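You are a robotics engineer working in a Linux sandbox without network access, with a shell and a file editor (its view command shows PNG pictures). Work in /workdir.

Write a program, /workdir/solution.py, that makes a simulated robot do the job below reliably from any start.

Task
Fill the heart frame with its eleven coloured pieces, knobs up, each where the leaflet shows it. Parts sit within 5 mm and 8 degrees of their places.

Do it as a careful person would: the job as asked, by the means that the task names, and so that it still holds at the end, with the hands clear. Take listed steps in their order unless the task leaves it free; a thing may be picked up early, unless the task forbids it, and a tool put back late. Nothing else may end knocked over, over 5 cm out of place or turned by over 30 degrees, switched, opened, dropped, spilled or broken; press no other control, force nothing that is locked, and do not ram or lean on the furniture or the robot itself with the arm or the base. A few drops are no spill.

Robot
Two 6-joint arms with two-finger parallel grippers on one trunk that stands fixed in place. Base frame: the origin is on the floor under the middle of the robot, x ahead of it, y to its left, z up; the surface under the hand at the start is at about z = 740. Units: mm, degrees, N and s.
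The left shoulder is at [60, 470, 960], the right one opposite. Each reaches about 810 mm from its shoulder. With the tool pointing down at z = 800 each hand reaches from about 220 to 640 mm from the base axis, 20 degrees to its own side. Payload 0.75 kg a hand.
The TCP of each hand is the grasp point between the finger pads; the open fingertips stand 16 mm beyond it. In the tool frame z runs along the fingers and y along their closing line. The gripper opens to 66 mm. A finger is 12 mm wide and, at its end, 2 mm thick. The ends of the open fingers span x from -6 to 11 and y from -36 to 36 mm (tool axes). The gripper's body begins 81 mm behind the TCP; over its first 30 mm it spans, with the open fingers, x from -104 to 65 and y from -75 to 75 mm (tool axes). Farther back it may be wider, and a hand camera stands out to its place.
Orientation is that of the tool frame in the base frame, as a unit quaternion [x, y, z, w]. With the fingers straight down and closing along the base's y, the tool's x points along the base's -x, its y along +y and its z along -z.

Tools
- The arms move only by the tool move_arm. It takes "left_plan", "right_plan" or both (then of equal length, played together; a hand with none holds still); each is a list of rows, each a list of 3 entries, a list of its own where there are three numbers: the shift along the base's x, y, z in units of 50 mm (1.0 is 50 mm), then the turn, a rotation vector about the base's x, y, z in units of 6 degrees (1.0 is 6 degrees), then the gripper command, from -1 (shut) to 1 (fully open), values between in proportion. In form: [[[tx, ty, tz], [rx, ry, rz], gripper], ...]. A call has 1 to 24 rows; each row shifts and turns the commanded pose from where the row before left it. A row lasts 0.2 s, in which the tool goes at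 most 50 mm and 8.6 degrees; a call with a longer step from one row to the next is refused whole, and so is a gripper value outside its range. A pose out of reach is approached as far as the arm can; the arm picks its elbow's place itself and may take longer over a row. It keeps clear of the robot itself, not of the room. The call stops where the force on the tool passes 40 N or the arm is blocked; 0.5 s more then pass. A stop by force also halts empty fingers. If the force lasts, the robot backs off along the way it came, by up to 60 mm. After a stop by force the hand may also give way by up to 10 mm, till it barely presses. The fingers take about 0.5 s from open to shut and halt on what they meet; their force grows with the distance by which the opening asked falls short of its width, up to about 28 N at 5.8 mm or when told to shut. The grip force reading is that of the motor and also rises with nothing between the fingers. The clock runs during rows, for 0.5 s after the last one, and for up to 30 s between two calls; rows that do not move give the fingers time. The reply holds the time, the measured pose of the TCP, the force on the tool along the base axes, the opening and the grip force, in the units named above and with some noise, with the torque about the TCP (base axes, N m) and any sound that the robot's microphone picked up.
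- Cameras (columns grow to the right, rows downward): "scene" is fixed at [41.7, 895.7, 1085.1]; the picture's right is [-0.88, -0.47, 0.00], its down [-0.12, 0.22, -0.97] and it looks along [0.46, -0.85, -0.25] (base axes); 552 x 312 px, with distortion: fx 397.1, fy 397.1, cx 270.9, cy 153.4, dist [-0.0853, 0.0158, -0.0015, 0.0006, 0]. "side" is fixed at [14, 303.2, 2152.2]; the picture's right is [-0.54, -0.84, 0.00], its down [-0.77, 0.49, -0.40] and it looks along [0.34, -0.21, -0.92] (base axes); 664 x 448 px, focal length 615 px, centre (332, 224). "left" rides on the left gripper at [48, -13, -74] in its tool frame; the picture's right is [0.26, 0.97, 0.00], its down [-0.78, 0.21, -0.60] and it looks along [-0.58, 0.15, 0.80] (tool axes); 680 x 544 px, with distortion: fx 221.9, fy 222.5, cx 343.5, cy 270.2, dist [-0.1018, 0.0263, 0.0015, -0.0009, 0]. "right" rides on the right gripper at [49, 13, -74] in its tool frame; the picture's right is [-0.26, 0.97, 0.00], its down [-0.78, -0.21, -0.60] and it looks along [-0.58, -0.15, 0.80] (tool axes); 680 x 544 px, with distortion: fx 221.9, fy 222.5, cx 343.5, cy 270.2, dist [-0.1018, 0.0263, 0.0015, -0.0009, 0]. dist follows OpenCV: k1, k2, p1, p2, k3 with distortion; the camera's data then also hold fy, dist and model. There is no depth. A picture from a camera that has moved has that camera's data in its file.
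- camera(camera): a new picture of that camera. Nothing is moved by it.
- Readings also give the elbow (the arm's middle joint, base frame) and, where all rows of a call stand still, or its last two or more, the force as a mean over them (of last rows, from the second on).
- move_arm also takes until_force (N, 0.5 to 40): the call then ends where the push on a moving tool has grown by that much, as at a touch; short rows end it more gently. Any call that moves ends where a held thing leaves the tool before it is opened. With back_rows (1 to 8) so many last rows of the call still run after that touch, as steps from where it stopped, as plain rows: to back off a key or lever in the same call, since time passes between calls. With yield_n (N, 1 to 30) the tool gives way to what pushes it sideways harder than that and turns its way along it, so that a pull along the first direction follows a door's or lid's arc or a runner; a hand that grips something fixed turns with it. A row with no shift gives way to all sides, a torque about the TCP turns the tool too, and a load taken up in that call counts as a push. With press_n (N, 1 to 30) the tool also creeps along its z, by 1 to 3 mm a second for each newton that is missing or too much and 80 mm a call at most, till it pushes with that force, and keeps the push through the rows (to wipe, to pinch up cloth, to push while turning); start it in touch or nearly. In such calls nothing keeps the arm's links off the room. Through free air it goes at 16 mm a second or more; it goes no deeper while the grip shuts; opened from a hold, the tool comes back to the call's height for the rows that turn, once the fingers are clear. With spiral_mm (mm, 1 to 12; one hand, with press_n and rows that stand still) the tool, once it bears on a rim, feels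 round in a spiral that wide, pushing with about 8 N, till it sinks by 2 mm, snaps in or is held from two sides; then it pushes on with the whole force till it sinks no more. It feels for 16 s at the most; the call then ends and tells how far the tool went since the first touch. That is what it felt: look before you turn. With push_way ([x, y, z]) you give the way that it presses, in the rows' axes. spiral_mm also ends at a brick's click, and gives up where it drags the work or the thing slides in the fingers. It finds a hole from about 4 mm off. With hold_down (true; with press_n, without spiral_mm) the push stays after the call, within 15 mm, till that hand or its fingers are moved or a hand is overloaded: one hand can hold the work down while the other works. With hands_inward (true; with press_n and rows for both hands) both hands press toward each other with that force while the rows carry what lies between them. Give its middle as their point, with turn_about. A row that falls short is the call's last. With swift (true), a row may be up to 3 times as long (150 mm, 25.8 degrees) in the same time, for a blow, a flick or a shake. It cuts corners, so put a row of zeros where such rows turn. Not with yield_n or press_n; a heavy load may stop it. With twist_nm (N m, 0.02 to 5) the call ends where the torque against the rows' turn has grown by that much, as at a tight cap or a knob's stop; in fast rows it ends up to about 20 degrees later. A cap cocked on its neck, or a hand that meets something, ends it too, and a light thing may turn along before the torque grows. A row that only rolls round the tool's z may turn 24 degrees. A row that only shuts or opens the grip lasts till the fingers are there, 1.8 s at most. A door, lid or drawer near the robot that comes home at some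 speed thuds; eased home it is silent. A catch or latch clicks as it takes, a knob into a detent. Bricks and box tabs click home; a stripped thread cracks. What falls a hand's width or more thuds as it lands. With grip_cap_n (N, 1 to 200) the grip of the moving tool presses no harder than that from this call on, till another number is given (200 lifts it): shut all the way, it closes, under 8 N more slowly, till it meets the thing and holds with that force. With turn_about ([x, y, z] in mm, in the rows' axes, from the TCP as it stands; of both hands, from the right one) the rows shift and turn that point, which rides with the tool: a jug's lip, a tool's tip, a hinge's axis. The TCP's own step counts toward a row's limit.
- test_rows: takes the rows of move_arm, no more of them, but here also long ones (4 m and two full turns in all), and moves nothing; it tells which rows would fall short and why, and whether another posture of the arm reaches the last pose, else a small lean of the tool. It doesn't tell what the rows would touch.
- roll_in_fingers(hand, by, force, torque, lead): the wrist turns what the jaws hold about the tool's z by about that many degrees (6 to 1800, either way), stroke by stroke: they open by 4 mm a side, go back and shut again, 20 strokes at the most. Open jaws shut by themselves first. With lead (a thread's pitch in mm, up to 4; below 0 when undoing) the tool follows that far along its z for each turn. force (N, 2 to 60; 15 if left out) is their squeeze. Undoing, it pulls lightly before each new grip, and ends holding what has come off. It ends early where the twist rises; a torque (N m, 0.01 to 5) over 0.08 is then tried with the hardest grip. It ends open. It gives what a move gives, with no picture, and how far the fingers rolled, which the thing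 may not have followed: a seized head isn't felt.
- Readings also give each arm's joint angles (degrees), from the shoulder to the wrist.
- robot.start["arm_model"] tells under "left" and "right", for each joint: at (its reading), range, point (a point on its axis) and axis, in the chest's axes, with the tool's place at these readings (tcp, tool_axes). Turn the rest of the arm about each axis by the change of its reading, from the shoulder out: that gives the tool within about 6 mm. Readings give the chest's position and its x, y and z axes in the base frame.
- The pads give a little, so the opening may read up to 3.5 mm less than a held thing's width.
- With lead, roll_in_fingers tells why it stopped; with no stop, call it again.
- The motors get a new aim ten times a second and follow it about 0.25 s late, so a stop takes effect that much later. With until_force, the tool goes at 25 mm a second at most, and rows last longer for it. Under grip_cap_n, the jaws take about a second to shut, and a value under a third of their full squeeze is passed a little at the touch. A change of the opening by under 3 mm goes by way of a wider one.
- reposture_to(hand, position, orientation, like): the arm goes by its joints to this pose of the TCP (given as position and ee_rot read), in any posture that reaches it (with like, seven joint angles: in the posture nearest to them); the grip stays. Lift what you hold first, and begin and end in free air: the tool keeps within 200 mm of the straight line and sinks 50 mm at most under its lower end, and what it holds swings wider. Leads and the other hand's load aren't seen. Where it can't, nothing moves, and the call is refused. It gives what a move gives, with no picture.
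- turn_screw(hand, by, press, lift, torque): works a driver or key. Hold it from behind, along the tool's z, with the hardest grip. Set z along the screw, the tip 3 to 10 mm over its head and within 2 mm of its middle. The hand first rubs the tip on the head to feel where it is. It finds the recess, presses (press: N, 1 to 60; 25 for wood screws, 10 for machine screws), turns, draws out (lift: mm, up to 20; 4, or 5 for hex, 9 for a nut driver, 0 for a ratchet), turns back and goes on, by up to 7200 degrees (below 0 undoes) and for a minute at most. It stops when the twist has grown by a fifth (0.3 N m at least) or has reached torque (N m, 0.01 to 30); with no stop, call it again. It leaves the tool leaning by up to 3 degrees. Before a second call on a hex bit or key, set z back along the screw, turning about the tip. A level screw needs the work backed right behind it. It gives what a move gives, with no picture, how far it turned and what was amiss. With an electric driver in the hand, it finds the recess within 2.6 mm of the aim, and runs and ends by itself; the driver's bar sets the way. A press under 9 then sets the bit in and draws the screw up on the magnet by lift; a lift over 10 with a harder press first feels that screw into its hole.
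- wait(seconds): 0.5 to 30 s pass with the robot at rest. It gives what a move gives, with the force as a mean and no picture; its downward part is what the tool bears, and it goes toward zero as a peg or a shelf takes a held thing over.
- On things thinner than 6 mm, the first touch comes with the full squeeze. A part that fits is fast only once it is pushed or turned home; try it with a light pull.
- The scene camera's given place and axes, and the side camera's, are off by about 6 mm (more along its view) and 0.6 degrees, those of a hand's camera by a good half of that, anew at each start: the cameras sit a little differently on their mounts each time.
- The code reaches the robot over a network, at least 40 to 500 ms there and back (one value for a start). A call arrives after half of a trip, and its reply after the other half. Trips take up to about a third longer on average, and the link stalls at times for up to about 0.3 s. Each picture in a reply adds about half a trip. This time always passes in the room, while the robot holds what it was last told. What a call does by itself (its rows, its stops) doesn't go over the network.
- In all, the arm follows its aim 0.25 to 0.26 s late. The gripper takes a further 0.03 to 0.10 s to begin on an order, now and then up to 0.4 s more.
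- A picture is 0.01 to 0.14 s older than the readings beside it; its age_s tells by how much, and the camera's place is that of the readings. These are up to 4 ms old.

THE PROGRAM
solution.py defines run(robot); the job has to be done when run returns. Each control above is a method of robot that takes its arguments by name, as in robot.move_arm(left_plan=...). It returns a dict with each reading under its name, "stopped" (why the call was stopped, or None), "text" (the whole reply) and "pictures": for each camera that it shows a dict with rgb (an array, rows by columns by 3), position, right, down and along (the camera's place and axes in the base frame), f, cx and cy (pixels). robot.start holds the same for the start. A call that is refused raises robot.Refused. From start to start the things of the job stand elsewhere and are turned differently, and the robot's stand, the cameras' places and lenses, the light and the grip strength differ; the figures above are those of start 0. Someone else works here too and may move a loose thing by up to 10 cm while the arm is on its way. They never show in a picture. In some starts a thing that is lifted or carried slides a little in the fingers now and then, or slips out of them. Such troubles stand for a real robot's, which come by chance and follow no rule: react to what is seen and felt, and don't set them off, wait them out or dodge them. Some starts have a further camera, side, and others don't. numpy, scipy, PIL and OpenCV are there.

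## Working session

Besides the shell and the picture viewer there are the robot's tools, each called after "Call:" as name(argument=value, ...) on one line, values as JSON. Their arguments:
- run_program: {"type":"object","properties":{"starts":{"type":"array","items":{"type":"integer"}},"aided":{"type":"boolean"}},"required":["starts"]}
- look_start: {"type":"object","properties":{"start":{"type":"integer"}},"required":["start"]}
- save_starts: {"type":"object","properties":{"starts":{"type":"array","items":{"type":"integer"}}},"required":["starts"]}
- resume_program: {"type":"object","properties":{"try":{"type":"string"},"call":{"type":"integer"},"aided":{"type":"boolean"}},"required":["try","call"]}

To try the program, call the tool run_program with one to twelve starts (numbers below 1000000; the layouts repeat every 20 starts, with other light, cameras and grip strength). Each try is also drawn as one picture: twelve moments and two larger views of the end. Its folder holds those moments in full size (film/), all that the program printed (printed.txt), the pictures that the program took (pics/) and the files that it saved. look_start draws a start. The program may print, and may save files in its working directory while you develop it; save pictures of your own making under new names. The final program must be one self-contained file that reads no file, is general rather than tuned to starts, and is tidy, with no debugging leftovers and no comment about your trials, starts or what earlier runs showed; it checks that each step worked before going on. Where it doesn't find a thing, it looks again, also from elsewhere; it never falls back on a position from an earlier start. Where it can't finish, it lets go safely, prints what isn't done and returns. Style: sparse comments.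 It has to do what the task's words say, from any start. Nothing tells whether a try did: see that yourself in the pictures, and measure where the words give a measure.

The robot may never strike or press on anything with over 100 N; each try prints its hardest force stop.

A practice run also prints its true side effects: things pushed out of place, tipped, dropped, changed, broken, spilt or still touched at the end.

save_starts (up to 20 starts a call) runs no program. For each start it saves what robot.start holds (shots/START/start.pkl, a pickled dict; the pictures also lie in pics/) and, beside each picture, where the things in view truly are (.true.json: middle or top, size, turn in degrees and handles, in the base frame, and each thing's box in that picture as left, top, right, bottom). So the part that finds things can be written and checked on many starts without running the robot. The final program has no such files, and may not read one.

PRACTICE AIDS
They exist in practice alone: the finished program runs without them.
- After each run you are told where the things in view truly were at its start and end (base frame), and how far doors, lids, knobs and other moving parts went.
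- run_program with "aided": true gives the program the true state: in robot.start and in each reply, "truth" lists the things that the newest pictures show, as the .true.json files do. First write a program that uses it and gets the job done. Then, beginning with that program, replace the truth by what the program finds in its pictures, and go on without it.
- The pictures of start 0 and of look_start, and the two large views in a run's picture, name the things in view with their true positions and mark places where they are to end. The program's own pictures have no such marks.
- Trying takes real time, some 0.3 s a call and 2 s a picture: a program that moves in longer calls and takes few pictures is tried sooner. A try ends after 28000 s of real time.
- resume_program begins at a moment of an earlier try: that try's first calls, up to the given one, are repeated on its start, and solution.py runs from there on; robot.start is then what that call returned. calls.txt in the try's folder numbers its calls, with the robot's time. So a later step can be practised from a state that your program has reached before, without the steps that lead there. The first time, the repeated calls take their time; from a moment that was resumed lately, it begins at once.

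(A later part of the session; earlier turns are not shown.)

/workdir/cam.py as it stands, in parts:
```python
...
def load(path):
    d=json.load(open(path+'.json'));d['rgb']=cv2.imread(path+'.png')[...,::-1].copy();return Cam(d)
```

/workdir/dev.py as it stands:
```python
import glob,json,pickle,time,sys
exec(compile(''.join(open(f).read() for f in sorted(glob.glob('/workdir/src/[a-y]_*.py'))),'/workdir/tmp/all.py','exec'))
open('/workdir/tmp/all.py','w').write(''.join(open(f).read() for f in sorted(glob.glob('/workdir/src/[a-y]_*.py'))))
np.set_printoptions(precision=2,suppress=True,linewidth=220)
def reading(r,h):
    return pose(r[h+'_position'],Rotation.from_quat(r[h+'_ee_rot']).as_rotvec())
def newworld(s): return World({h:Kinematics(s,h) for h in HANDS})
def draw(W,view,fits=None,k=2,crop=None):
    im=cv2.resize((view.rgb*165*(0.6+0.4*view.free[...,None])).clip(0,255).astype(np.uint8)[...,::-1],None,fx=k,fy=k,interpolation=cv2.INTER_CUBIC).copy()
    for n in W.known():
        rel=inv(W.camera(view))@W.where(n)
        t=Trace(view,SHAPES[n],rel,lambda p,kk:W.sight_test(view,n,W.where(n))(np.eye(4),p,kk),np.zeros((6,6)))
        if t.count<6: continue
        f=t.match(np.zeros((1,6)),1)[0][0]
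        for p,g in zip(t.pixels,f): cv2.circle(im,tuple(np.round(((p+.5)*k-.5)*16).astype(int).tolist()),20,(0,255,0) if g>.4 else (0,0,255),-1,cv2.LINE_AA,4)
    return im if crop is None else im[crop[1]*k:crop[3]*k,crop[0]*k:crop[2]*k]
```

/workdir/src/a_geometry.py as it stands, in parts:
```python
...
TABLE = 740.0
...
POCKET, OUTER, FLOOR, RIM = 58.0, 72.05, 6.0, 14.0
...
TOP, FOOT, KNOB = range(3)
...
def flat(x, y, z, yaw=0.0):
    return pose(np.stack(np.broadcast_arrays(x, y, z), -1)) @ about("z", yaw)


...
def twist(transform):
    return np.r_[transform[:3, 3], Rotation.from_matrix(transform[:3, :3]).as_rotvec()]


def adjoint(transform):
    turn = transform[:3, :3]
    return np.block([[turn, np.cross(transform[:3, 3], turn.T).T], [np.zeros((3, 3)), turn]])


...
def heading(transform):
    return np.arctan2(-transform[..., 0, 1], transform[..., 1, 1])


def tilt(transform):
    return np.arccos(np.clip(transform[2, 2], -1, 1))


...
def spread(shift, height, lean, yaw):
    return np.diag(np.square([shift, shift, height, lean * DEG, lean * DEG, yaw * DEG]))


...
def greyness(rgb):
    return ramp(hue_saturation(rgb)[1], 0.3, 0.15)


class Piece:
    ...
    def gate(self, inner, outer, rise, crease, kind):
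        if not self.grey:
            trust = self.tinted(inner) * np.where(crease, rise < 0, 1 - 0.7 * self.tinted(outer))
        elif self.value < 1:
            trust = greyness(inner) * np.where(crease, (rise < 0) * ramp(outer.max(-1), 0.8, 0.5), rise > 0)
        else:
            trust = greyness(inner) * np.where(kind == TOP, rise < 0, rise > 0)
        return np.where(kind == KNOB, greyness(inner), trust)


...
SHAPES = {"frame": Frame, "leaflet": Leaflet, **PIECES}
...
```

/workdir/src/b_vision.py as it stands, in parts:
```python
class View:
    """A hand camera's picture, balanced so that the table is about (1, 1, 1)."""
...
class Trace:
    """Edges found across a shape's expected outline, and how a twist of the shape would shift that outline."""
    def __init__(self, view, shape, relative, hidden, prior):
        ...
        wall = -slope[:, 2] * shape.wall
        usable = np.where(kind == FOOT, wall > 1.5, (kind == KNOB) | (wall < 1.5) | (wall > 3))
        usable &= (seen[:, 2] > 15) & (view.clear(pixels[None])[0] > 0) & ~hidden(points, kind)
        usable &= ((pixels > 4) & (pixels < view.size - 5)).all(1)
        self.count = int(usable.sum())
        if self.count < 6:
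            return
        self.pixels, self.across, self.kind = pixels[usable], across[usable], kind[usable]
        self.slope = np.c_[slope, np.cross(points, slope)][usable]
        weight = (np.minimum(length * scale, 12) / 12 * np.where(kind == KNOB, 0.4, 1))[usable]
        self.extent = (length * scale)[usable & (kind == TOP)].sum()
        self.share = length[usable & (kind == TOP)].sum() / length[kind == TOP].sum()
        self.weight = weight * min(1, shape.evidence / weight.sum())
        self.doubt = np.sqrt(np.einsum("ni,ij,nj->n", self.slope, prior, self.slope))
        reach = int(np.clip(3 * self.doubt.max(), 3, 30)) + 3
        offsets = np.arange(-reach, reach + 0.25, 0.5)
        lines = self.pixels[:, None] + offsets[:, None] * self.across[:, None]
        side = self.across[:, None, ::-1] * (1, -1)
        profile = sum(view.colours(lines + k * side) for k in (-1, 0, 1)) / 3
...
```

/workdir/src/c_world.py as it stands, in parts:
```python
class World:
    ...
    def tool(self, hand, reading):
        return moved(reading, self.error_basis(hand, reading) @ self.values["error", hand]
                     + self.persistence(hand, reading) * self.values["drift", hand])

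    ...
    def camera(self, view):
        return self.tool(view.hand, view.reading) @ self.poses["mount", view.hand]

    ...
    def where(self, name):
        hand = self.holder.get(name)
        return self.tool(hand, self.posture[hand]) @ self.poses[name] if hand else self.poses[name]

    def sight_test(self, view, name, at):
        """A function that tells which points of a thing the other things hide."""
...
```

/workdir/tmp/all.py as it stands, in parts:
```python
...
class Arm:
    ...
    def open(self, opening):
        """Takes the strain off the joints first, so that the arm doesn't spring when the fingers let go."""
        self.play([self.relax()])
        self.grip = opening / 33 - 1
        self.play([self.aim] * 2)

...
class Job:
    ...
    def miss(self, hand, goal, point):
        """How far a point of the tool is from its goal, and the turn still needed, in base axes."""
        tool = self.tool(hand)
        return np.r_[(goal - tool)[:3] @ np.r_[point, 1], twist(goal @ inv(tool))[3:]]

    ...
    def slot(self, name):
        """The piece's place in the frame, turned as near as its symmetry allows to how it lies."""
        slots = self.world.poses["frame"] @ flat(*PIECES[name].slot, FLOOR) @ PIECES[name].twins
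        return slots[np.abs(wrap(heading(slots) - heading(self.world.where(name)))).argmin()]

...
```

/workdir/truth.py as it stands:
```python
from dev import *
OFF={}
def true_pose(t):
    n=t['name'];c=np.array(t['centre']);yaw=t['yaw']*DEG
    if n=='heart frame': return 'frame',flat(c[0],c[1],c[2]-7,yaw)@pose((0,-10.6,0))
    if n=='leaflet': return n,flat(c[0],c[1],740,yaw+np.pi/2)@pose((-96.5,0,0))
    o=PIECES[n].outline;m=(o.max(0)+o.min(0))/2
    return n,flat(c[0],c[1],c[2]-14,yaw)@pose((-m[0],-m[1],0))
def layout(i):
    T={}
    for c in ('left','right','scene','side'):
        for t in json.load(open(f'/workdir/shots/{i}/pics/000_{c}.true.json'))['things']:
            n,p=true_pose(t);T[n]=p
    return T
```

```bash
cd /workdir && cat > src/z_debug.py <<'EOF'


import pickle, time, traceback, copy
np.set_printoptions(precision=1, suppress=True, linewidth=200)
LOG = dict(calls=[], sees=[], marks=[])
class Proxy:
    def __init__(s, r): s.r = r; s.start = r.start; s.Refused = r.Refused; s.n = 0; s.t = 0
    def __getattr__(s, k):
        def f(**kw):
            o = getattr(s.r, k)(**kw); s.n += 1; s.t = o.get('t', s.t)
            e = {a: b for a, b in o.items() if a not in ('pictures', 'text')}
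            e['pictures'] = {c: {a: b for a, b in p.items() if a != 'rgb'} for c, p in o.get('pictures', {}).items()}
            LOG['calls'].append((k, kw, e)); s.last = e
            if o.get('stopped'): print('   !!', s.n, o['stopped'])
            return o
        return f
def say(*a): print(f'[{PX.n} {PX.t:.0f}s]', *a)
def snap(w): return dict(poses=copy.deepcopy(w.poses), values=copy.deepcopy(w.values), holder=dict(w.holder), posture=dict(w.posture), covariance=w.covariance.copy())
def fmt(T): return np.r_[T[:3, 3], heading(T) / DEG, tilt(T) / DEG]
def hook(cls, name):
    def deco(g):
        f = getattr(cls, name); setattr(cls, name, lambda *a, **k: g(f, *a, **k))
    return deco
@hook(Arm, 'look')
def _(f, s):
    v = f(s); v.n = PX.n; v.width = s.width; return v
@hook(World, 'see')
def _(f, s, view, names=SHAPES):
    if names is SHAPES: LOG['sees'].append((view.n, view.hand, view.reading, view.width, snap(s)))
    r = f(s, view, names)
    if names is SHAPES:
        say('  see', view.hand[0], ' '.join(f'{n[:3]}{"" if x.good else "!"}{x.quality*100:.0f}' + (f'(s{x.surprise:.0f})' if getattr(x, 'surprise', 0) > 3.5 else '') for n, x in r.items() if x.extent > 45),
            *[f'| {n[:3]} off {fmt(inv(JOB.slot(n)) @ s.where(n))} held {twist(s.poses[n])[:3]}' for n in s.holder if 'frame' in s.poses])
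    return r
@hook(World, 'find')
def _(f, s, name, views, *a):
    r = f(s, name, views, *a); say('find', name, [getattr(v, 'n', 0) for v in views], fmt(s.poses[name]) if r else 'NOT FOUND'); return r
@hook(World, 'find_leaflet')
def _(f, s, *a):
    r = f(s, *a); say('find leaflet', fmt(s.poses['leaflet']) if r else 'NOT FOUND'); return r
@hook(Planner, 'transfer')
def _(f, s, name, *a):
    r = f(s, name, *a); say('PLAN', name, r[0], 'lean', round(np.arcsin(-r[1][2, 0]) / DEG), 'final' if r[3] else f'stage {fmt(r[2])}', 'from', fmt(s.world.where(name))); return r
@hook(Job, 'align')
def _(f, s, hand, goal, point, *a):
    n = PX.n; u = np.repeat([1, DEG], 3); m = s.miss(hand, goal, point) / u; f(s, hand, goal, point, *a); say('  align', PX.n - n, m, '->', s.miss(hand, goal, point) / u)
@hook(Job, 'lower')
def _(f, s, name, hand, at):
    n = PX.n; r = f(s, name, hand, at); say('  lower', PX.n - n, 'OK' if r else 'BLOCKED', fmt(inv(at) @ s.tool(hand) @ s.world.poses[name]), PX.last[hand + '_contact_force']); return r
@hook(Job, 'fit_in')
def _(f, s, name):
    f(s, name); say('DONE' if name in s.placed else 'FAILED', name, fmt(inv(s.slot(name)) @ s.world.where(name)) if name in s.world.poses else '')
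@hook(Job, 'inspect')
def _(f, s):
    f(s)
    for n in PIECES: say('INSPECT', n, n in s.placed, fmt(inv(s.slot(n)) @ s.world.where(n)) if n in s.world.poses else '')
@hook(Job, '__init__')
def _(f, s, robot):
    global JOB
    JOB = s; f(s, robot)
_run = run
def run(robot):
    global PX
    PX = Proxy(robot); t = time.process_time()
    LOG['start'] = robot.start
    try: _run(PX)
    except Exception: print('CRASH', traceback.format_exc())
    finally:
        say('cpu', round(time.process_time() - t), 'bands', [a.lag[12:] / DEG * 10 for a in JOB.arms.values()])
        LOG['end'] = snap(JOB.world); pickle.dump(LOG, open('log.pkl', 'wb'))
EOF
cat > build.sh <<'EOF'
#!/bin/bash
cd /workdir
if [ "$1" = final ]; then cat src/[a-y]_*.py > solution.py; else cat src/[a-z]_*.py > solution.py; fi
python3 -c "import ast;ast.parse(open('solution.py').read())"
EOF
chmod +x build.sh; ./build.sh
```

```text
(no output)
```

Call:
run_program(starts=[0], aided=true)

```text
start 0: the program ran to its end; ended at 773 s after 528 calls; force stops 0; side effects: none; picture: runs/006_start0/film.png
truly, at the start (base frame, mm): heart frame middle [413.0, 13.0, 747.0], turned -94.0 degrees; red square middle [665.0, -305.0, 754.0], turned 166.0 degrees; yellow triangle middle [328.0, 198.0, 754.0], turned -15.0 degrees; blue rhomboid middle [522.0, 451.0, 754.0], turned 150.0 degrees; white triangle middle [458.0, -205.0, 754.0], turned 127.0 degrees; green triangle middle [569.0, 203.0, 754.0], turned -107.0 degrees; purple triangle middle [551.0, -240.0, 754.0], turned -110.0 degrees; orange quadrant middle [602.0, 329.0, 754.0], turned 0.0 degrees; teal wedge middle [324.0, 341.0, 754.0], turned -73.0 degrees; pink wedge middle [609.0, -456.0, 754.0], turned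 93.0 degrees; black quadrant middle [440.0, 210.0, 754.0], turned -94.0 degrees; brown quadrant middle [353.0, -268.0, 754.0], turned -111.0 degrees
truly, at the end (base frame, mm): heart frame middle [413.0, 13.0, 747.0], turned -94.0 degrees; red square middle [361.0, 16.0, 760.0], turned 176.0 degrees; yellow triangle middle [378.0, -25.0, 760.0], turned -94.0 degrees; blue rhomboid middle [420.0, -7.0, 760.0], turned 86.0 degrees; white triangle middle [461.0, 11.0, 760.0], turned -94.0 degrees; green triangle middle [384.0, 55.0, 760.0], turned -94.0 degrees; purple triangle middle [425.0, 54.0, 760.0], turned -94.0 degrees; orange quadrant middle [439.0, -60.0, 760.0], turned -93.0 degrees; teal wedge middle [469.0, -54.0, 760.0], turned -94.0 degrees; pink wedge middle [470.0, -11.0, 760.0], turned -95.0 degrees; black quadrant middle [475.0, 50.0, 760.0], turned -94.0 degrees; brown quadrant middle [448.0, 81.0, 760.0], turned -94.0 degrees
 -450.2  740.    92.8    0. ]
[487 708s]   see r pin73 fra62 ora!0 tea!0 lea!40(s4) blu!0
[489 710s]   see r pin67 lea!26
[489 710s]   align 0 [ 0.1 -0.  -3.4 -0.4  0.3 -0.2] -> [ 0.1 -0.  -3.4 -0.4  0.3 -0.2]
[493 715s]   align 3 [ 1.5  0.8 -0.6 -0.1 -0.2 -0. ] -> [-0.7  0.3 -0.6 -0.2  0.4 -0.3]
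[498 720s]   see r pin72 lea!54 | pin off [ 422.6  156.6   41.9 -172.2    0.3] held [-3.9  0.  29.5]
[501 728s]   see r fra90 pin83 whi85 bla!51 blu76 ora83 pur77 bro81 yel92 gre87 red75 lea93 | pin off [-0.1  0.6 42.4 -0.1  0.2] held [-3.8 -0.  29.1]
[503 731s]   see r fra83 pin71 whi81 bla58 blu79 ora80 pur75 bro79 yel93 gre87 red75 | pin off [ 0.4 -0.4 15.7  0.   0.4] held [-4.   0.  28.9]
[508 737s]   align 5 [-1.4  0.2 -2.2  0.4  0.1 -0. ] -> [-0.5 -0.8 -1.6 -0.2 -0.1 -0. ]
[509 737s]   see r fra83 pin74 whi86 bla58 blu81 ora81 pur75 bro79 yel93 gre88 red77 | pin off [-0.8 -1.7 15.7  0.5  0.1] held [-3.6 -0.1 28.4]
[514 743s]   align 5 [-0.2 -1.1 -2.2  0.1  0.  -0.5] -> [ 0.3  0.1 -0.1  0.   0.1 -0. ]
[515 745s]   lower 1 OK [ 1.  -1.3 -2.1  0.2  0.3] [-3.4, -4.6, 1.8]
[516 746s]   lower 1 OK [-0.7 -0.3  0.1  0.2  0.1] [-5.5, -3.9, 2.8]
[517 746s]   see r fra76 pin73 whi83 tea72 bla59 blu83 ora77 pur78 bro80 yel92 gre87 red76 | pin off [-0.6 -0.8  0.6 -0.   0.3] held [-3.6 -0.  28. ]
[522 752s]   see r fra91 pin66 whi71 tea86 bla!54 blu71 ora81 pur78 bro79 yel94 gre88 red77 lea94
[522 752s] DONE pink wedge [-1.  -0.8 -0.2 -0.2  0.2]
[525 762s]   see l fra89 gre79 red88 pur83 blu68 yel91 bro85 whi93 bla83 pin89 ora91 tea88 lea91
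[527 768s]   see l fra92 whi86 pur86 bla!51 blu83 gre90 bro76 pin80 yel91 red86 tea82 ora89 lea95
[527 768s] INSPECT red square True [ 1.6 -0.3 -1.4  0.1  0.9]
[527 768s] INSPECT green triangle True [-0.1 -1.5 -0.7  0.1  0.7]
[527 768s] INSPECT yellow triangle True [-0.  -1.4 -0.6 -0.2  0.2]
[527 768s] INSPECT purple triangle True [ 0.  -0.3 -0.3 -0.2  0.7]
[527 768s] INSPECT blue rhomboid True [ 0.9  2.  -0.7 -1.   0.6]
[527 768s] INSPECT white triangle True [-1.5 -2.5 -0.7 -0.3  0.4]
[527 768s] INSPECT brown quadrant True [-1.2 -0.  -1.2 -0.3  0.5]
[527 768s] INSPECT orange quadrant True [ 0.8 -0.1 -0.7  0.6  0.6]
[527 768s] INSPECT black quadrant True [-0.4 -0.  -0.7 -0.3  2.2]
[527 768s] INSPECT teal wedge True [ 1.8  0.9 -2.2  0.   1.4]
[527 768s] INSPECT pink wedge True [-1.5 -1.   0.8 -0.3  1.9]
All eleven pieces are in place.
[528 773s] cpu 62 bands [array([1.2, 8.3, 2.8, 0.8, 1.1, 2. ]), array([0.9, 9.8, 2.5, 1.3, 1.7, 1.6])]
```

View /workdir/runs/006_start0/film.png

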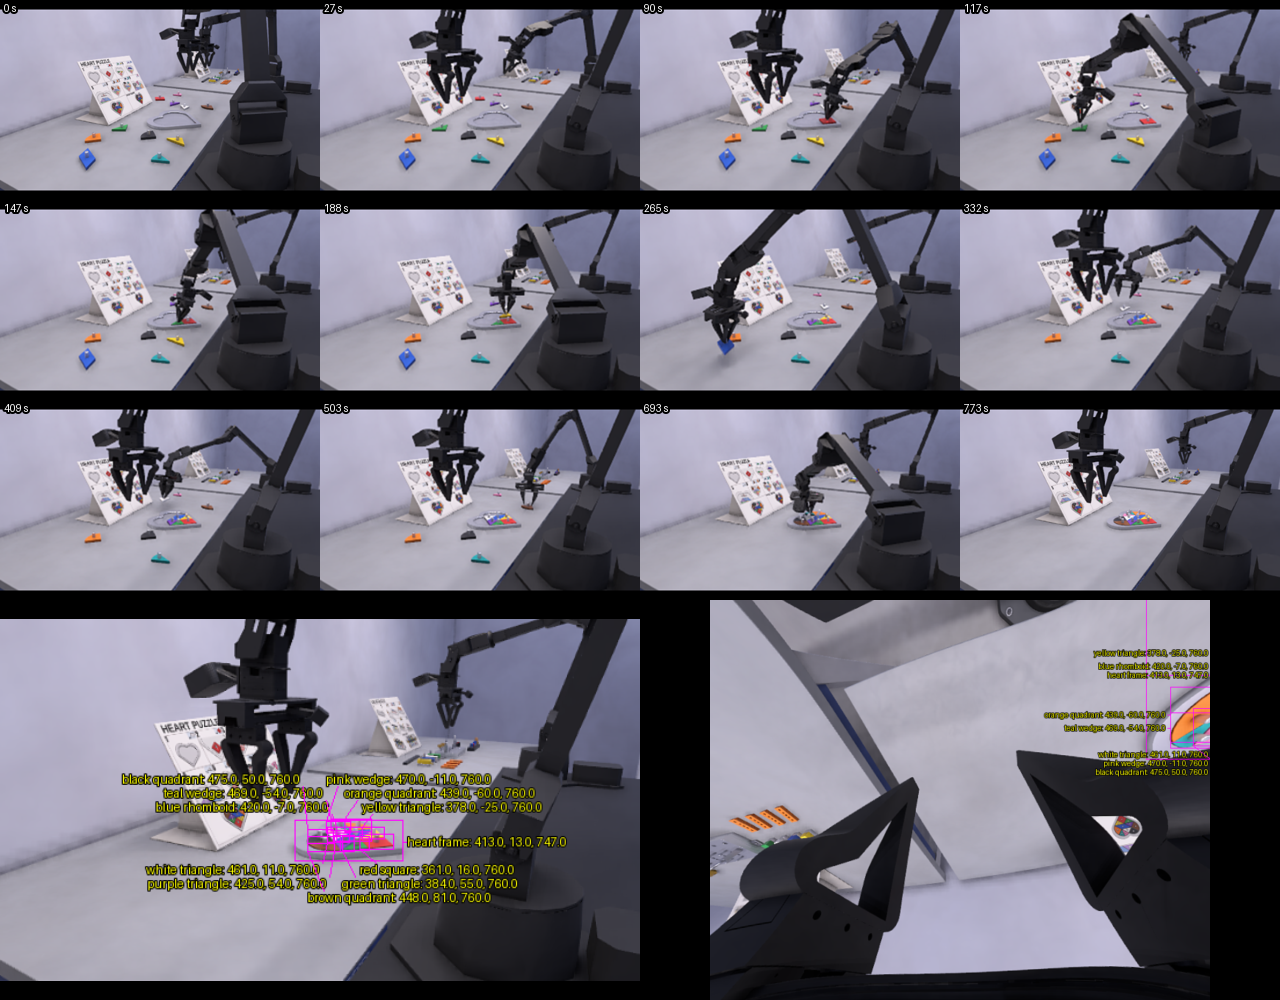

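```bash
cd /workdir; cp solution.py tmp/sol_006.py; grep -v " see \|  align" runs/006_start0/printed.txt | cut -c1-150 | head -90; ls runs/006_start0/pics | head -12; du -sh runs/006_start0
```

```text
[18 29s] find red square [3, 5, 7, 9, 12, 14, 16, 18] [ 668.3 -304.4  740.   166.2    0. ]
[18 29s] find green triangle [3, 5, 7, 9, 12, 14, 16, 18] [ 580.3  212.3  740.1 -107.1    0. ]
[18 29s] find yellow triangle [3, 5, 7, 9, 12, 14, 16, 18] [332.4 207.9 740.  -15.1   0. ]
[18 29s] find purple triangle [3, 5, 7, 9, 12, 14, 16, 18] [ 548.7 -239.6  740.  -109.9    0. ]
[18 29s] find blue rhomboid [3, 5, 7, 9, 12, 14, 16, 18] [526.9 457.9 740.  149.8   0. ]
[18 29s] find brown quadrant [3, 5, 7, 9, 12, 14, 16, 18] [ 356.3 -263.5  740.  -110.3    0. ]
[18 29s] find orange quadrant [3, 5, 7, 9, 12, 14, 16, 18] [614.2 333.  740.   -0.3   0. ]
[18 29s] find teal wedge [3, 5, 7, 9, 12, 14, 16, 18] [331.4 355.2 740.  -74.    0. ]
[18 29s] find pink wedge [3, 5, 7, 9, 12, 14, 16, 18] [ 606.3 -453.9  740.    92.5    0. ]
[18 29s] find frame [3, 5, 7, 9, 12, 14, 16, 18] [404.9  17.1 740.  -93.9   0. ]
[18 29s] find leaflet [669.  -12.4 740.5   2.1   0.6]
[18 29s] find white triangle [3, 5, 7, 9, 12, 14, 16, 18] [ 466.  -199.8  740.   127.     0. ]
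[18 29s] find black quadrant [3, 5, 7, 9, 12, 14, 16, 18] [451.9 212.8 740.  -94.1   0. ]
[18 29s] PLAN red square right lean 20 final from [ 670.7 -306.2  739.9  166.1    0. ]
[43 90s]   lower 1 OK [-1.2  0.4 -0.4  0.2  0.4] [0.0, 1.4, 0.0]
[45 93s]   lower 1 OK [-3.9  1.6  0.2 -0.6  0.2] [-1.4, -3.7, 4.3]
[51 99s] DONE red square [-0.9  0.7 -0.   0.6  0. ]
[51 99s] PLAN green triangle left lean -10 final from [ 580.5  201.5  740.3 -107.7    0. ]
[57 113s] find green triangle [57] [ 581.7  202.   740.  -107.4    0. ]
[83 145s]   lower 1 OK [ 0.2  1.  -0.1  0.1  0.2] [-0.5, -0.2, 1.1]
[85 148s]   lower 1 OK [0.4 2.4 0.7 0.2 0.3] [3.4, -4.3, -2.6]
[91 154s] DONE green triangle [-0.5 -0.8 -0.1  0.1  0. ]
[91 154s] PLAN yellow triangle left lean 10 final from [334.2 206.2 740.  -15.4   0. ]
[119 192s]   lower 2 OK [ 1.   1.4 -0.8  0.3  0.4] [-4.4, 5.0, 0.4]
[121 195s]   lower 1 OK [-0.   2.7  0.7  0.1  0.5] [0.7, 0.0, -1.2]
[127 202s] DONE yellow triangle [ 0.5 -0.9 -0.2  0.   0. ]
[127 202s] PLAN purple triangle right lean -25 final from [ 547.3 -237.1  739.9 -109.7    0. ]
[149 236s]   lower 1 OK [-0.1  0.8 -1.3  0.1  0.2] [-3.3, -5.2, 1.4]
[151 239s]   lower 1 OK [ 0.4  2.8 -0.5 -0.2  0.3] [-0.5, -1.7, 3.9]
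[157 245s] DONE purple triangle [-0.6 -0.3 -0.2 -0.4  0. ]
[157 245s] PLAN blue rhomboid left lean 10 final from [527.8 454.  740.  149.9   0. ]
[176 276s]   lower 1 OK [-0.1  0.   0.6  0.   0.1] [0.1, -0.5, 0.6]
[178 279s]   lower 1 OK [-0.1 -2.1  0.9  0.   0.1] [4.4, -5.8, -3.0]
[184 285s] DONE blue rhomboid [ 0.8  1.2 -0.3 -0.3  0. ]
[184 285s] PLAN white triangle right lean -20 final from [ 466.5 -199.9  740.   127.2    0. ]
white triangle: it can't be made out in the fingers
[204 325s]   lower 3 OK [-3.8 -1.9  0.7  0.6  0.1] [-2.7, -1.7, 5.2]
[208 331s] PLAN white triangle right lean -20 final from [ 548.4 -121.1  740.   -93.7    0. ]
white triangle: it can't be made out in the fingers
[226 354s]   lower 1 OK [ 0.  -1.1  0.3  0.2  0.1] [0.2, -0.1, 2.5]
[230 360s] PLAN white triangle right lean -20 final from [ 548.9 -125.   740.   -93.8    0. ]
white triangle: it can't be made out in the fingers
[248 383s]   lower 2 OK [-1.1  1.9  0.1  0.1  0.2] [-4.7, -3.6, 3.4]
[252 389s] PLAN white triangle right lean -20 final from [ 552.  -124.   740.   -93.8    0. ]
white triangle: it can't be made out in the fingers
[271 413s]   lower 1 OK [-1.6 -0.3  0.6 -0.   0.1] [0.2, 0.2, 2.7]
[275 419s] PLAN white triangle right lean -20 final from [ 549.8 -123.3  740.   -93.7    0. ]
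white triangle: it can't be made out in the fingers
[291 441s]   lower 1 OK [-0.4 -0.4  0.2  0.1  0.2] [-4.5, -2.8, 2.1]
[295 446s] PLAN white triangle right lean -20 final from [ 549.6 -124.6  740.   -93.5    0. ]
[325 480s]   lower 1 OK [-0.3 -1.1 -3.  -0.2  0.2] [-0.2, 1.7, 0.3]
[327 483s]   lower 1 OK [-0.1  1.2 -1.4 -0.3  0.2] [-2.2, -2.8, 0.5]
[333 489s] DONE white triangle [-0.1 -2.8 -0.2 -1.1  0.2]
[333 489s] PLAN brown quadrant right lean 25 stage [ 325.  125.  740. -140.    0.] from [ 358.  -262.   739.9 -110.8    0. ]
[349 517s]   lower 2 OK [-3.   0.3 -0.2 -0.3  0.7] [1.1, 0.4, 5.4]
[352 521s] PLAN brown quadrant left lean 0 final from [ 327.4  126.6  740.  -140.3    0. ]
[372 553s]   lower 1 OK [-0.1 -0.3 -2.3  0.4  0.2] [-1.4, 1.4, 0.4]
[375 557s]   lower 2 OK [1.7 2.5 0.2 0.2 0.8] [1.5, -1.2, 4.6]
[381 563s] DONE brown quadrant [-0.6  0.3 -0.2  0.9  0.2]
[381 563s] PLAN orange quadrant left lean 25 final from [612.5 329.3 739.9  -0.2   0. ]
[403 595s]   lower 3 OK [ 0.3  1.3 -1.   0.2  0.4] [-4.2, 5.5, 0.1]
[406 600s]   lower 2 OK [-0.3  3.9  0.1 -0.1  0.8] [3.0, -2.7, 4.3]
[412 606s] DONE orange quadrant [ 0.3  0.1 -0.3  1.7  0.1]
[412 606s] PLAN black quadrant left lean 10 final from [450.2 211.2 740.  -94.4   0. ]
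[435 635s]   lower 1 OK [ 0.1 -0.1 -1.2 -0.1  0.1] [1.5, -1.0, 0.7]
[436 636s]   lower 1 OK [ 0.  -0.1 -0.8  0.4  0.1] [-4.3, 5.4, 4.1]
[442 642s] DONE black quadrant [-0.2 -0.2 -0.1 -0.4  0.2]
[442 642s] PLAN teal wedge left lean -30 final from [331.4 351.3 740.  -73.5   0. ]
[447 652s] find teal wedge [447] [331.4 350.4 740.  -73.1   0. ]
[476 688s]   lower 1 OK [ 1.1  0.2  0.3 -0.   0.3] [0.0, -0.9, 1.3]
[478 691s]   lower 1 OK [-1.1  0.7 -0.8 -0.3  0.3] [-7.2, 9.2, 2.9]
[484 698s] DONE teal wedge [ 1.3  1.  -0.2 -0.3  0.1]
[484 698s] PLAN pink wedge right lean -20 final from [ 606.  -450.2  740.    92.8    0. ]
[515 745s]   lower 1 OK [ 1.  -1.3 -2.1  0.2  0.3] [-3.4, -4.6, 1.8]
[516 746s]   lower 1 OK [-0.7 -0.3  0.1  0.2  0.1] [-5.5, -3.9, 2.8]
[522 752s] DONE pink wedge [-1.  -0.8 -0.2 -0.2  0.2]
[527 768s] INSPECT red square True [ 1.6 -0.3 -1.4  0.1  0.9]
[527 768s] INSPECT green triangle True [-0.1 -1.5 -0.7  0.1  0.7]
[527 768s] INSPECT yellow triangle True [-0.  -1.4 -0.6 -0.2  0.2]
[527 768s] INSPECT purple triangle True [ 0.  -0.3 -0.3 -0.2  0.7]
[527 768s] INSPECT blue rhomboid True [ 0.9  2.  -0.7 -1.   0.6]
[527 768s] INSPECT white triangle True [-1.5 -2.5 -0.7 -0.3  0.4]
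[527 768s] INSPECT brown quadrant True [-1.2 -0.  -1.2 -0.3  0.5]
[527 768s] INSPECT orange quadrant True [ 0.8 -0.1 -0.7  0.6  0.6]
[527 768s] INSPECT black quadrant True [-0.4 -0.  -0.7 -0.3  2.2]
[527 768s] INSPECT teal wedge True [ 1.8  0.9 -2.2  0.   1.4]
[527 768s] INSPECT pink wedge True [-1.5 -1.   0.8 -0.3  1.9]
All eleven pieces are in place.
[528 773s] cpu 62 bands [array([1.2, 8.3, 2.8, 0.8, 1.1, 2. ]), array([0.9, 9.8, 2.5, 1.3, 1.7, 1.6])]
000_left.json
000_left.png
000_right.json
000_right.png
000_scene.json
000_scene.png
000_side.json
000_side.png
004_left.json
004_left.png
006_left.json
006_left.png
82M	runs/006_start0
```

```bash
cd /workdir && cat > rl.py <<'EOF'
from truth import *
import copy
class Run:
    def __init__(s,d):
        s.d=glob.glob(f'/workdir/runs/{d}_*')[0];s.L=pickle.load(open(s.d+'/log.pkl','rb'));s.sees={}
        for e in s.L['sees']: s.sees.setdefault(e[0],e)
    def world(s,snap):
        W=newworld(s.L['start'])
        for k,v in copy.deepcopy(snap).items(): setattr(W,k,v)
        return W
    def pic(s,n):
        (h,p),=s.L['calls'][n-1][2]['pictures'].items();p=dict(p);p['rgb']=cv2.imread(f'{s.d}/pics/{n+1:03d}_{h}.png')[...,::-1];return p
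    def at(s,n):
        _,h,r,w,snap=s.sees[n];return s.world(snap),View(h,s.pic(n),r,w)
def tile(ims,cols,path='/workdir/tmp/a.png'):
    ims=list(ims)+[0*ims[0]]*(-len(ims)%cols);cv2.imwrite(path,np.vstack([np.hstack(ims[i:i+cols]) for i in range(0,len(ims),cols)]))
if __name__=='__main__':
    R=Run(sys.argv[1]);ims=[]
    k=int(sys.argv[2]);crop=tuple(map(int,sys.argv[3].split(',')))
    for n in map(int,sys.argv[4:]):
        W,v=R.at(n);F=W.see(v);print(n,{a[:3]:round(float(f.quality),2) for a,f in F.items() if f.extent>45});ims.append(draw(W,v,k=k,crop=crop))
    tile(ims,max(1,1700//ims[0].shape[1]))
EOF
awk '/^\[(18[5-9]|19[0-9]|20[0-4]|30[0-9]|31[0-9]|32[0-9]) /' runs/006_start0/printed.txt | cut -c1-190; python3 rl.py 006 3 200,110,480,330 198 200 328 527
```

```text
[187 296s]   see r fra74 whi90 bro87 yel90 blu88 red64 pur79 lea95 gre!41 bla!32
[189 297s]   see r fra!54 whi89 bro86 yel92 blu88 red!55 pur80 lea94 gre!14
[189 297s]   align 0 [-0.1 -0.4 -1.5  0.1 -0.5 -0.3] -> [-0.1 -0.4 -1.5  0.1 -0.5 -0.3]
[190 300s]   align 0 [-0.5  0.5  0.1  0.2  0.  -0.1] -> [-0.5  0.5  0.1  0.2  0.  -0.1]
[195 305s]   see r whi71 fra77 bro88 yel90 blu92 red67 lea93 | whi off [ 212.4   20.3   42.4 -138.5    0.4] held [-4.4  0.1 27.9]
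[198 315s]   see r fra92 whi!44 blu80 pur69 gre84 red69 lea90 bro85 | whi off [ 1.   1.  40.6 -0.2  0.7] held [-4.4  0.1 27.8]
[200 318s]   see r fra88 whi72 lea93 blu80 yel89 pur82 red56 gre87 | whi off [132.  100.7  43.6  -0.4   2.5] held [-4.4 -0.  27.6]
[204 325s]   lower 3 OK [-3.8 -1.9  0.7  0.6  0.1] [-2.7, -1.7, 5.2]
[300 451s]   align 0 [ 0.  -0.  -0.4  0.2 -0.   0. ] -> [ 0.  -0.  -0.4  0.2 -0.   0. ]
[305 457s]   see r fra86 whi71 lea95 blu83 yel89 pur84 red59 gre85 | whi off [129.9  95.1  42.1  -0.2   0.3] held [-4.7 -0.  29. ]
[307 460s]   see r fra92 whi!38 pur77 blu72 gre86 red80 lea91 bro87 | whi off [-1.1 -2.8 44.   0.1  0.2] held [-4.7 -0.  29. ]
[309 462s]   see r fra89 whi!53 pur84 blu67 gre83 yel90 red74 bro85 | whi off [ 4.7  0.5 14.  -0.5  0.4] held [-4.9 -0.1 30.3]
[314 468s]   align 5 [-0.7  3.7 -1.2 11.2 -0.9 -2.7] -> [ 0.8 -0.5 -0.2 -0.3  0.4 -0.2]
[315 468s]   see r fra89 whi55 blu84 pur79 gre85 red83 bro!0 | whi off [ 1.9 -1.6 13.3 -0.6  0.4] held [-6.3 -0.2 29.6]
[320 475s]   align 5 [ 1.5 -1.   1.1 -4.1 -0.1  1.1] -> [-0.2 -0.2 -0.4 -0.   0.1 -0.2]
[321 475s]   see r fra90 whi60 blu86 pur84 gre86 red83 bro!51 | whi off [ 2.5 -0.8 14.3 -0.2  0.3] held [-6.4 -0.4 30.3]
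[324 479s]   align 3 [ 0.5  0.2 -1.3  0.9 -0.1 -0.3] -> [ 0.  -0.1 -0.4  0.5 -0.1 -0.1]
[325 480s]   lower 1 OK [-0.3 -1.1 -3.  -0.2  0.2] [-0.2, 1.7, 0.3]
[327 483s]   lower 1 OK [-0.1  1.2 -1.4 -0.3  0.2] [-2.2, -2.8, 0.5]
[328 483s]   see r fra85 whi69 blu87 pur83 gre86 red85 bro!0 | whi off [-0.1 -2.4 -1.5 -0.3  0.3] held [-6.4 -0.4 30.1][ WARN:0@0.318] global loadsave.cpp:275 findDecoder imread_('/workdir/runs/006_start0/pics/199_right.png'): can't open/read file: check file path/integrity
Traceback (most recent call last):
  File "/workdir/rl.py", line 21, in <module>
    W,v=R.at(n);F=W.see(v);print(n,{a[:3]:round(float(f.quality),2) for a,f in F.items() if f.extent>45});ims.append(draw(W,v,k=k,crop=crop))
        ~~~~^^^
  File "/workdir/rl.py", line 14, in at
    _,h,r,w,snap=s.sees[n];return s.world(snap),View(h,s.pic(n),r,w)
                                                       ~~~~~^^^
  File "/workdir/rl.py", line 12, in pic
    (h,p),=s.L['calls'][n-1][2]['pictures'].items();p=dict(p);p['rgb']=cv2.imread(f'{s.d}/pics/{n+1:03d}_{h}.png')[...,::-1];return p
                                                                       ~~~~~~~~~~~~~~~~~~~~~~~~~~~~~~~~~~~~~~~~~~~^^^^^^^^^^
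TypeError: 'NoneType' object is not subscriptable
```

```bash
cd /workdir && ls runs/006_start0/pics | grep png | sed -n '5,16p' | tr '\n' ' '; sed -n '1,6p;196,200p' runs/006_start0/calls.txt | cut -c1-140; ls runs/006_start0/pics | grep png | wc -l; python3 - <<'EOF'
import re
t=open('rl.py').read()
t=t.replace("p['rgb']=cv2.imread(f'{s.d}/pics/{n+1:03d}_{h}.png')[...,::-1];return p","p['rgb']=cv2.imread(s.files[n])[...,::-1];return p")
t=t.replace("        for e in s.L['sees']:","        fs=sorted([f for f in glob.glob(s.d+'/pics/*.png') if '/000_' not in f],key=lambda f:int(f.split('/')[-1].split('_')[0]));ns=[i+1 for i,c in enumerate(s.L['calls']) if c[0]=='camera'];assert len(fs)==len(ns),(len(fs),len(ns));s.files=dict(zip(ns,fs))\n        for e in s.L['sees']:")
open('rl.py','w').write(t)
EOF
python3 rl.py 006 3 200,110,480,330 198 200 328 527
```

```text
004_left.png 006_left.png 009_left.png 011_left.png 015_right.png 017_right.png 020_right.png 022_right.png 025_right.png 027_right.png 039_right.png 042_right.png 1 3.1 s move_arm
2 6.3 s move_arm
3 6.5 s camera
4 8.7 s move_arm
5 9.0 s camera
6 12.2 s move_arm
196 310.9 s move_arm
197 315.4 s move_arm
198 315.6 s camera
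199 318.4 s move_arm
200 318.6 s camera
129
198 {'fra': 0.92, 'whi': 0.44, 'blu': 0.8, 'pur': 0.69, 'gre': 0.84, 'red': 0.69, 'lea': 0.9, 'bro': 0.85}
200 {'fra': 0.88, 'whi': 0.72, 'lea': 0.93, 'blu': 0.8, 'yel': 0.89, 'pur': 0.82, 'red': 0.56, 'gre': 0.87}
328 {'fra': 0.85, 'whi': 0.69, 'blu': 0.87, 'pur': 0.83, 'gre': 0.86, 'red': 0.85, 'bro': 0.0}
527 {'fra': 0.92, 'whi': 0.86, 'pur': 0.86, 'bla': 0.51, 'blu': 0.83, 'gre': 0.9, 'bro': 0.76, 'pin': 0.8, 'yel': 0.91, 'red': 0.86, 'tea': 0.82, 'ora': 0.89, 'lea': 0.95}
```

View /workdir/tmp/a.png

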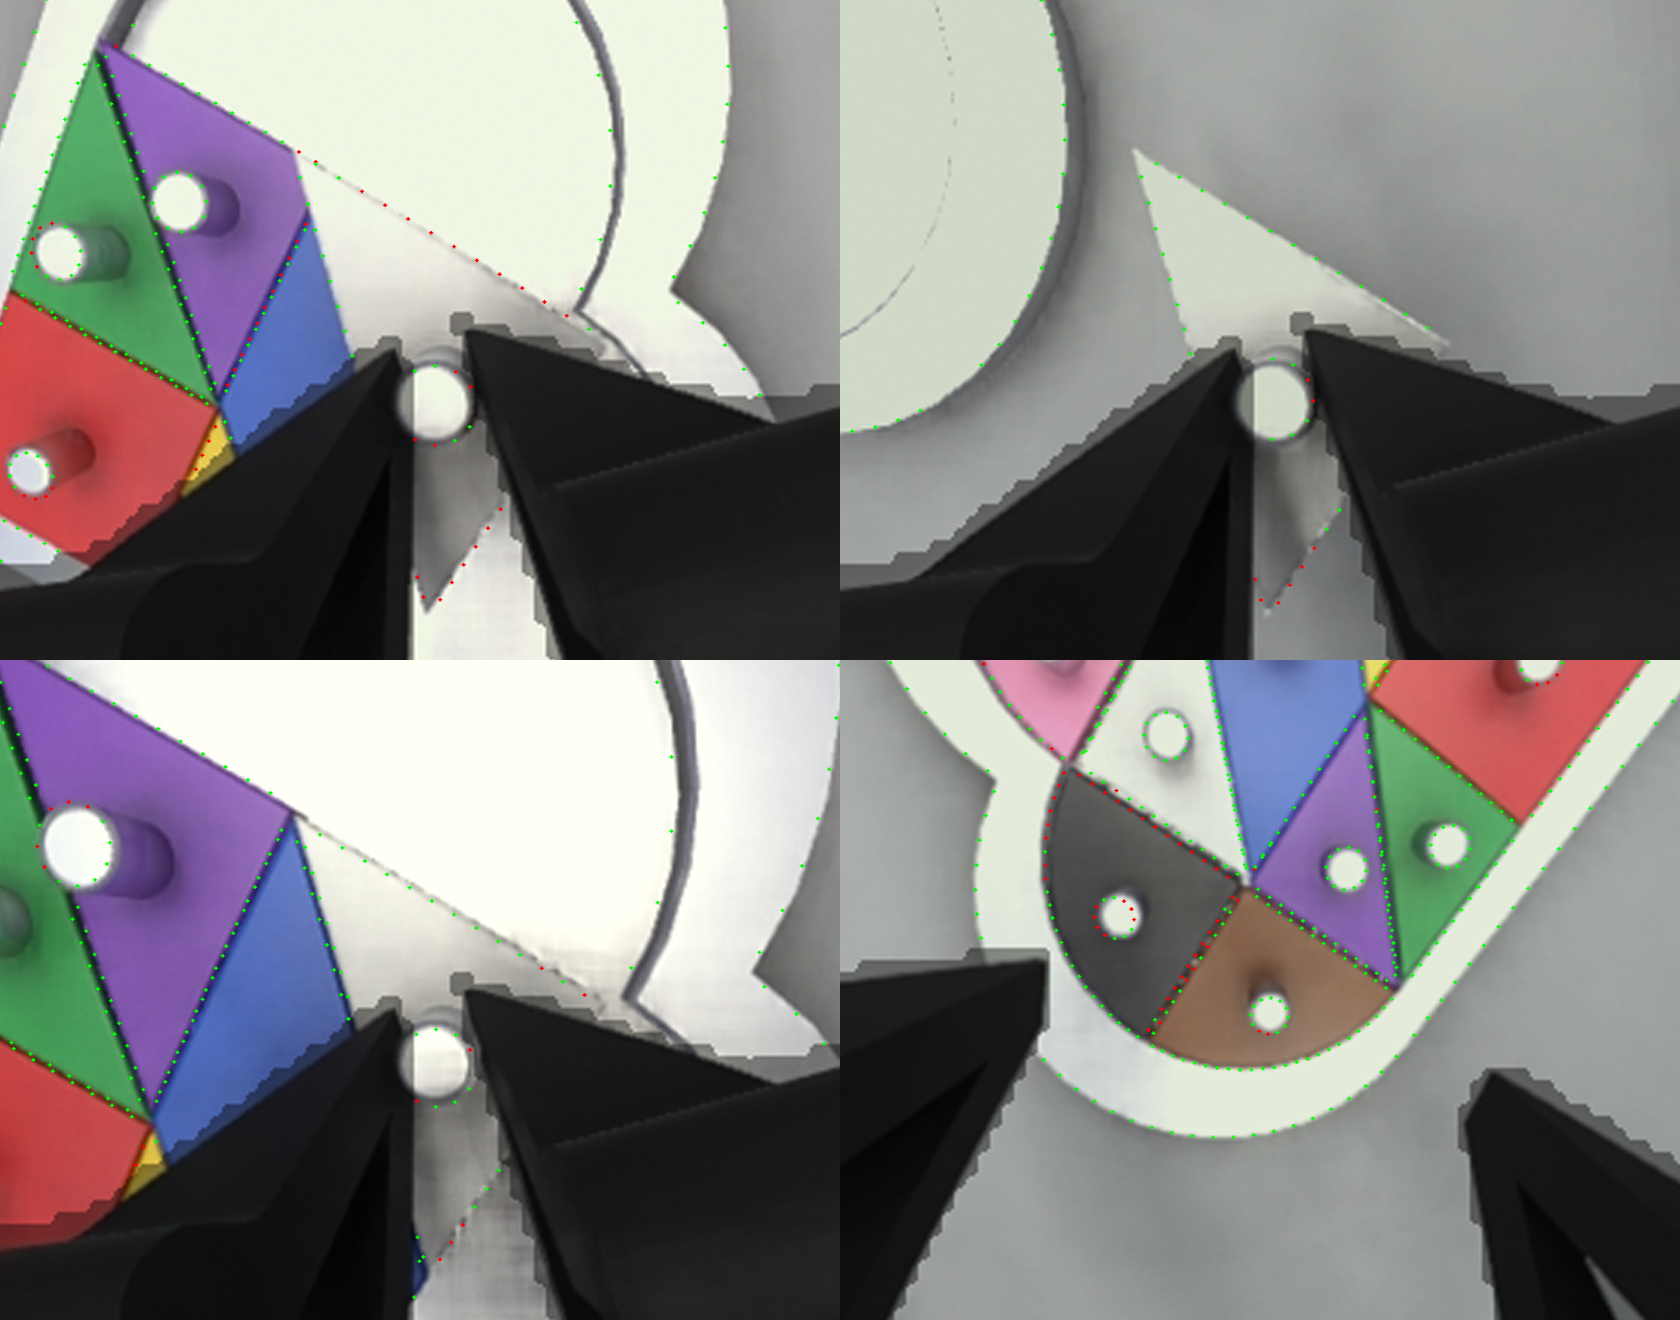

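```bash
cd /workdir && python3 - <<'EOF'
p='src/b_vision.py';t=open(p).read()
t=t.replace("        self.slope = np.c_[slope, np.cross(points, slope)][usable]\n","        self.slope = np.c_[slope, np.cross(points, slope)][usable]\n        self.usable, self.wall = usable, wall[usable]\n")
open(p,'w').write(t)
p='src/a_geometry.py';t=open(p).read()
t=t.replace("            trust = greyness(inner) * np.where(kind == TOP, rise < 0, rise > 0)\n","            trust = greyness(inner) * np.where(np.where(kind == TOP, rise < 0, rise > 0), 1, 0.75 * ~crease)\n")
open(p,'w').write(t)
EOF
cat > ba.py <<'EOF'
from rl import *
import scipy.sparse as sp
from scipy.sparse.linalg import spsolve
idx={};sig=[]
def var(k,s):
    if k not in idx: idx[k]=len(sig);sig.extend(np.atleast_1d(s))
    return idx[k]
blocks=[]
for d in sys.argv[1:]:
  R=Run(d);ep=0;last=();base={}
  for n in R.sees:
    W,v=R.at(n);F=W.see(v);h=tuple(W.holder)
    if h!=last: ep+=1;last=h
    C=W.camera(v)
    for name,f in F.items():
        if not f.good or name=='leaflet' or f.extent<80 or f.quality<.65: continue
        B=W.where(name);held=name in W.holder
        if norm(B[:3,3]-C[:3,3])>330: continue
        inframe=name!='frame' and not held and B[2,3]>743
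        if not held:
            key=(d,name) if name=='frame' else (d,name,ep)
            B=base.setdefault(key,flat(B[0,3],B[1,3],TABLE+FLOOR*inframe,heading(B)))
        t=Trace(v,SHAPES[name],inv(C)@B,lambda p,k:W.sight_test(v,name,B)(np.eye(4),p,k),spread(.7,.7,0,0))
        if t.count<6: continue
        M=SHAPES[name].marks[t.usable];out=(t.slope[:,:3]*M[:,6:9]).sum(1);up=t.slope[:,2];cols=[]
        def add(k,s,A):
            i=var(k,s);A=A.reshape(len(A),-1);cols.append((np.arange(i,i+A.shape[1]),A))
        add((d,n),[3,3,3,.02,.02,.02],-t.slope@adjoint(inv(B)@C))
        if held: add((d,n,name),[3,3,1,.01,.01,.03],t.slope)
        else: add(key,[3,3,.03],t.slope[:,[0,1,5]])
        if name=='frame':
            add('f_top_px',.5,(t.kind==TOP)*1.);add('f_top_out',.05,(t.kind==TOP)*out);add('f_floor_z',2,(t.kind==FOOT)*up);add('f_floor_out',.05,(t.kind==FOOT)*out);add('f_floor_px',.5,(t.kind==FOOT)*1.)
        else:
            cr=(t.kind==TOP)&(t.wall>3);si=(t.kind==TOP)&~cr;ft=t.kind==FOOT;kb=t.kind==KNOB;g='in' if inframe else 'free'
            add('top_z',2,(t.kind==TOP)*up);add('sil_out',1,si*out);add('cre_out',1,cr*out);add('foot_out',1,ft*out);add('foot_z',1,ft*up)
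            add('sil_px'+g,.5,si*1.);add('cre_px'+g,.5,cr*1.);add('foot_px',.5,ft*1.);add('knob_z',1,kb*up);add('knob_out',1,kb*out);add('knob_px',.5,kb*1.)
            if inframe: add('floor_z',1,up)
            add('knob '+name,[2,2],kb[:,None]*t.slope[:,:2])
            add('out '+name,.2,~kb*out)
        c=np.concatenate([c for c,A in cols]);A=np.hstack([A for c,A in cols])
        blocks.append((c,A,t.peaks,t.strength,t.weight))
N=len(sig);A=sp.vstack([sp.csr_matrix((a.ravel(),np.tile(c,len(a)),np.arange(len(a)+1)*len(c)),shape=(len(a),N)) for c,a,*_ in blocks]).tocsr()
P,S,Wt=(np.concatenate([b[i] for b in blocks]) for i in (2,3,4));x=np.zeros(N);r=np.arange(len(P))
for w in (2,2,1.5,1.5,1.2,1,1,1,.8,.8,.8,.8):
    f=S*np.exp(-.5*((P-(A@x)[:,None])/w)**2);b=f.argmax(1);wt=f[r,b]*Wt/.25
    H=(A.T@sp.diags(wt)@A+sp.diags(1/np.square(sig))).tocsc();x=spsolve(H,A.T@(wt*P[r,b]))
print(len(blocks),'rms',np.sqrt(np.average((P[r,b]-A@x)**2,weights=wt)),'q',np.average(f[r,b],weights=Wt))
for k,i in idx.items():
    if isinstance(k,str):
        e=np.zeros(N);e[i]=1;print(f'{k}: {x[i:i+(2 if k[:5]=="knob " else 1)]}±{np.sqrt(spsolve(H,e)[i]):.2f}',end='; ')
EOF
time python3 ba.py 006
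```

```text
551 rms 0.2333619115521514 q 0.8192260732343328
top_z: [-0.19]±0.17; sil_out: [0.03]±0.07; cre_out: [-0.31]±0.08; foot_out: [-0.34]±0.11; foot_z: [0.67]±0.19; sil_pxfree: [0.15]±0.08; cre_pxfree: [-0.16]±0.11; foot_px: [0.11]±0.15; knob_z: [-0.19]±0.17; knob_out: [-0.53]±0.05; knob_px: [0.46]±0.09; knob red square: [-0.16  0.06]±0.08; out red square: [-0.08]±0.07; f_top_px: [0.61]±0.08; f_top_out: [0.04]±0.04; f_floor_z: [-0.08]±0.07; f_floor_out: [-0.08]±0.04; f_floor_px: [-0.56]±0.10; knob yellow triangle: [ 0.21 -0.13]±0.08; out yellow triangle: [0.1]±0.06; sil_pxin: [0.41]±0.07; cre_pxin: [-0.37]±0.09; floor_z: [-0.47]±0.17; knob white triangle: [-0.33 -0.46]±0.06; out white triangle: [-0.04]±0.06; knob green triangle: [0.31 0.2 ]±0.07; out green triangle: [-0.06]±0.06; knob orange quadrant: [-0.59  0.03]±0.13; out orange quadrant: [0.12]±0.07; knob black quadrant: [-0.11 -0.06]±0.22; out black quadrant: [0.01]±0.09; knob teal wedge: [-0.09 -0.18]±0.12; out teal wedge: [0.02]±0.08; knob purple triangle: [ 0.18 -0.01]±0.07; out purple triangle: [-0.18]±0.06; knob blue rhomboid: [ 0.28 -0.37]±0.12; out blue rhomboid: [0.1]±0.06; knob brown quadrant: [ 0.44 -0.12]±0.09; out brown quadrant: [-0.02]±0.07; knob pink wedge: [-0.73 -0.3 ]±0.14; out pink wedge: [0.]±0.08; 
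real	0m37.140s
user	0m50.233s
sys	0m0.564s
```

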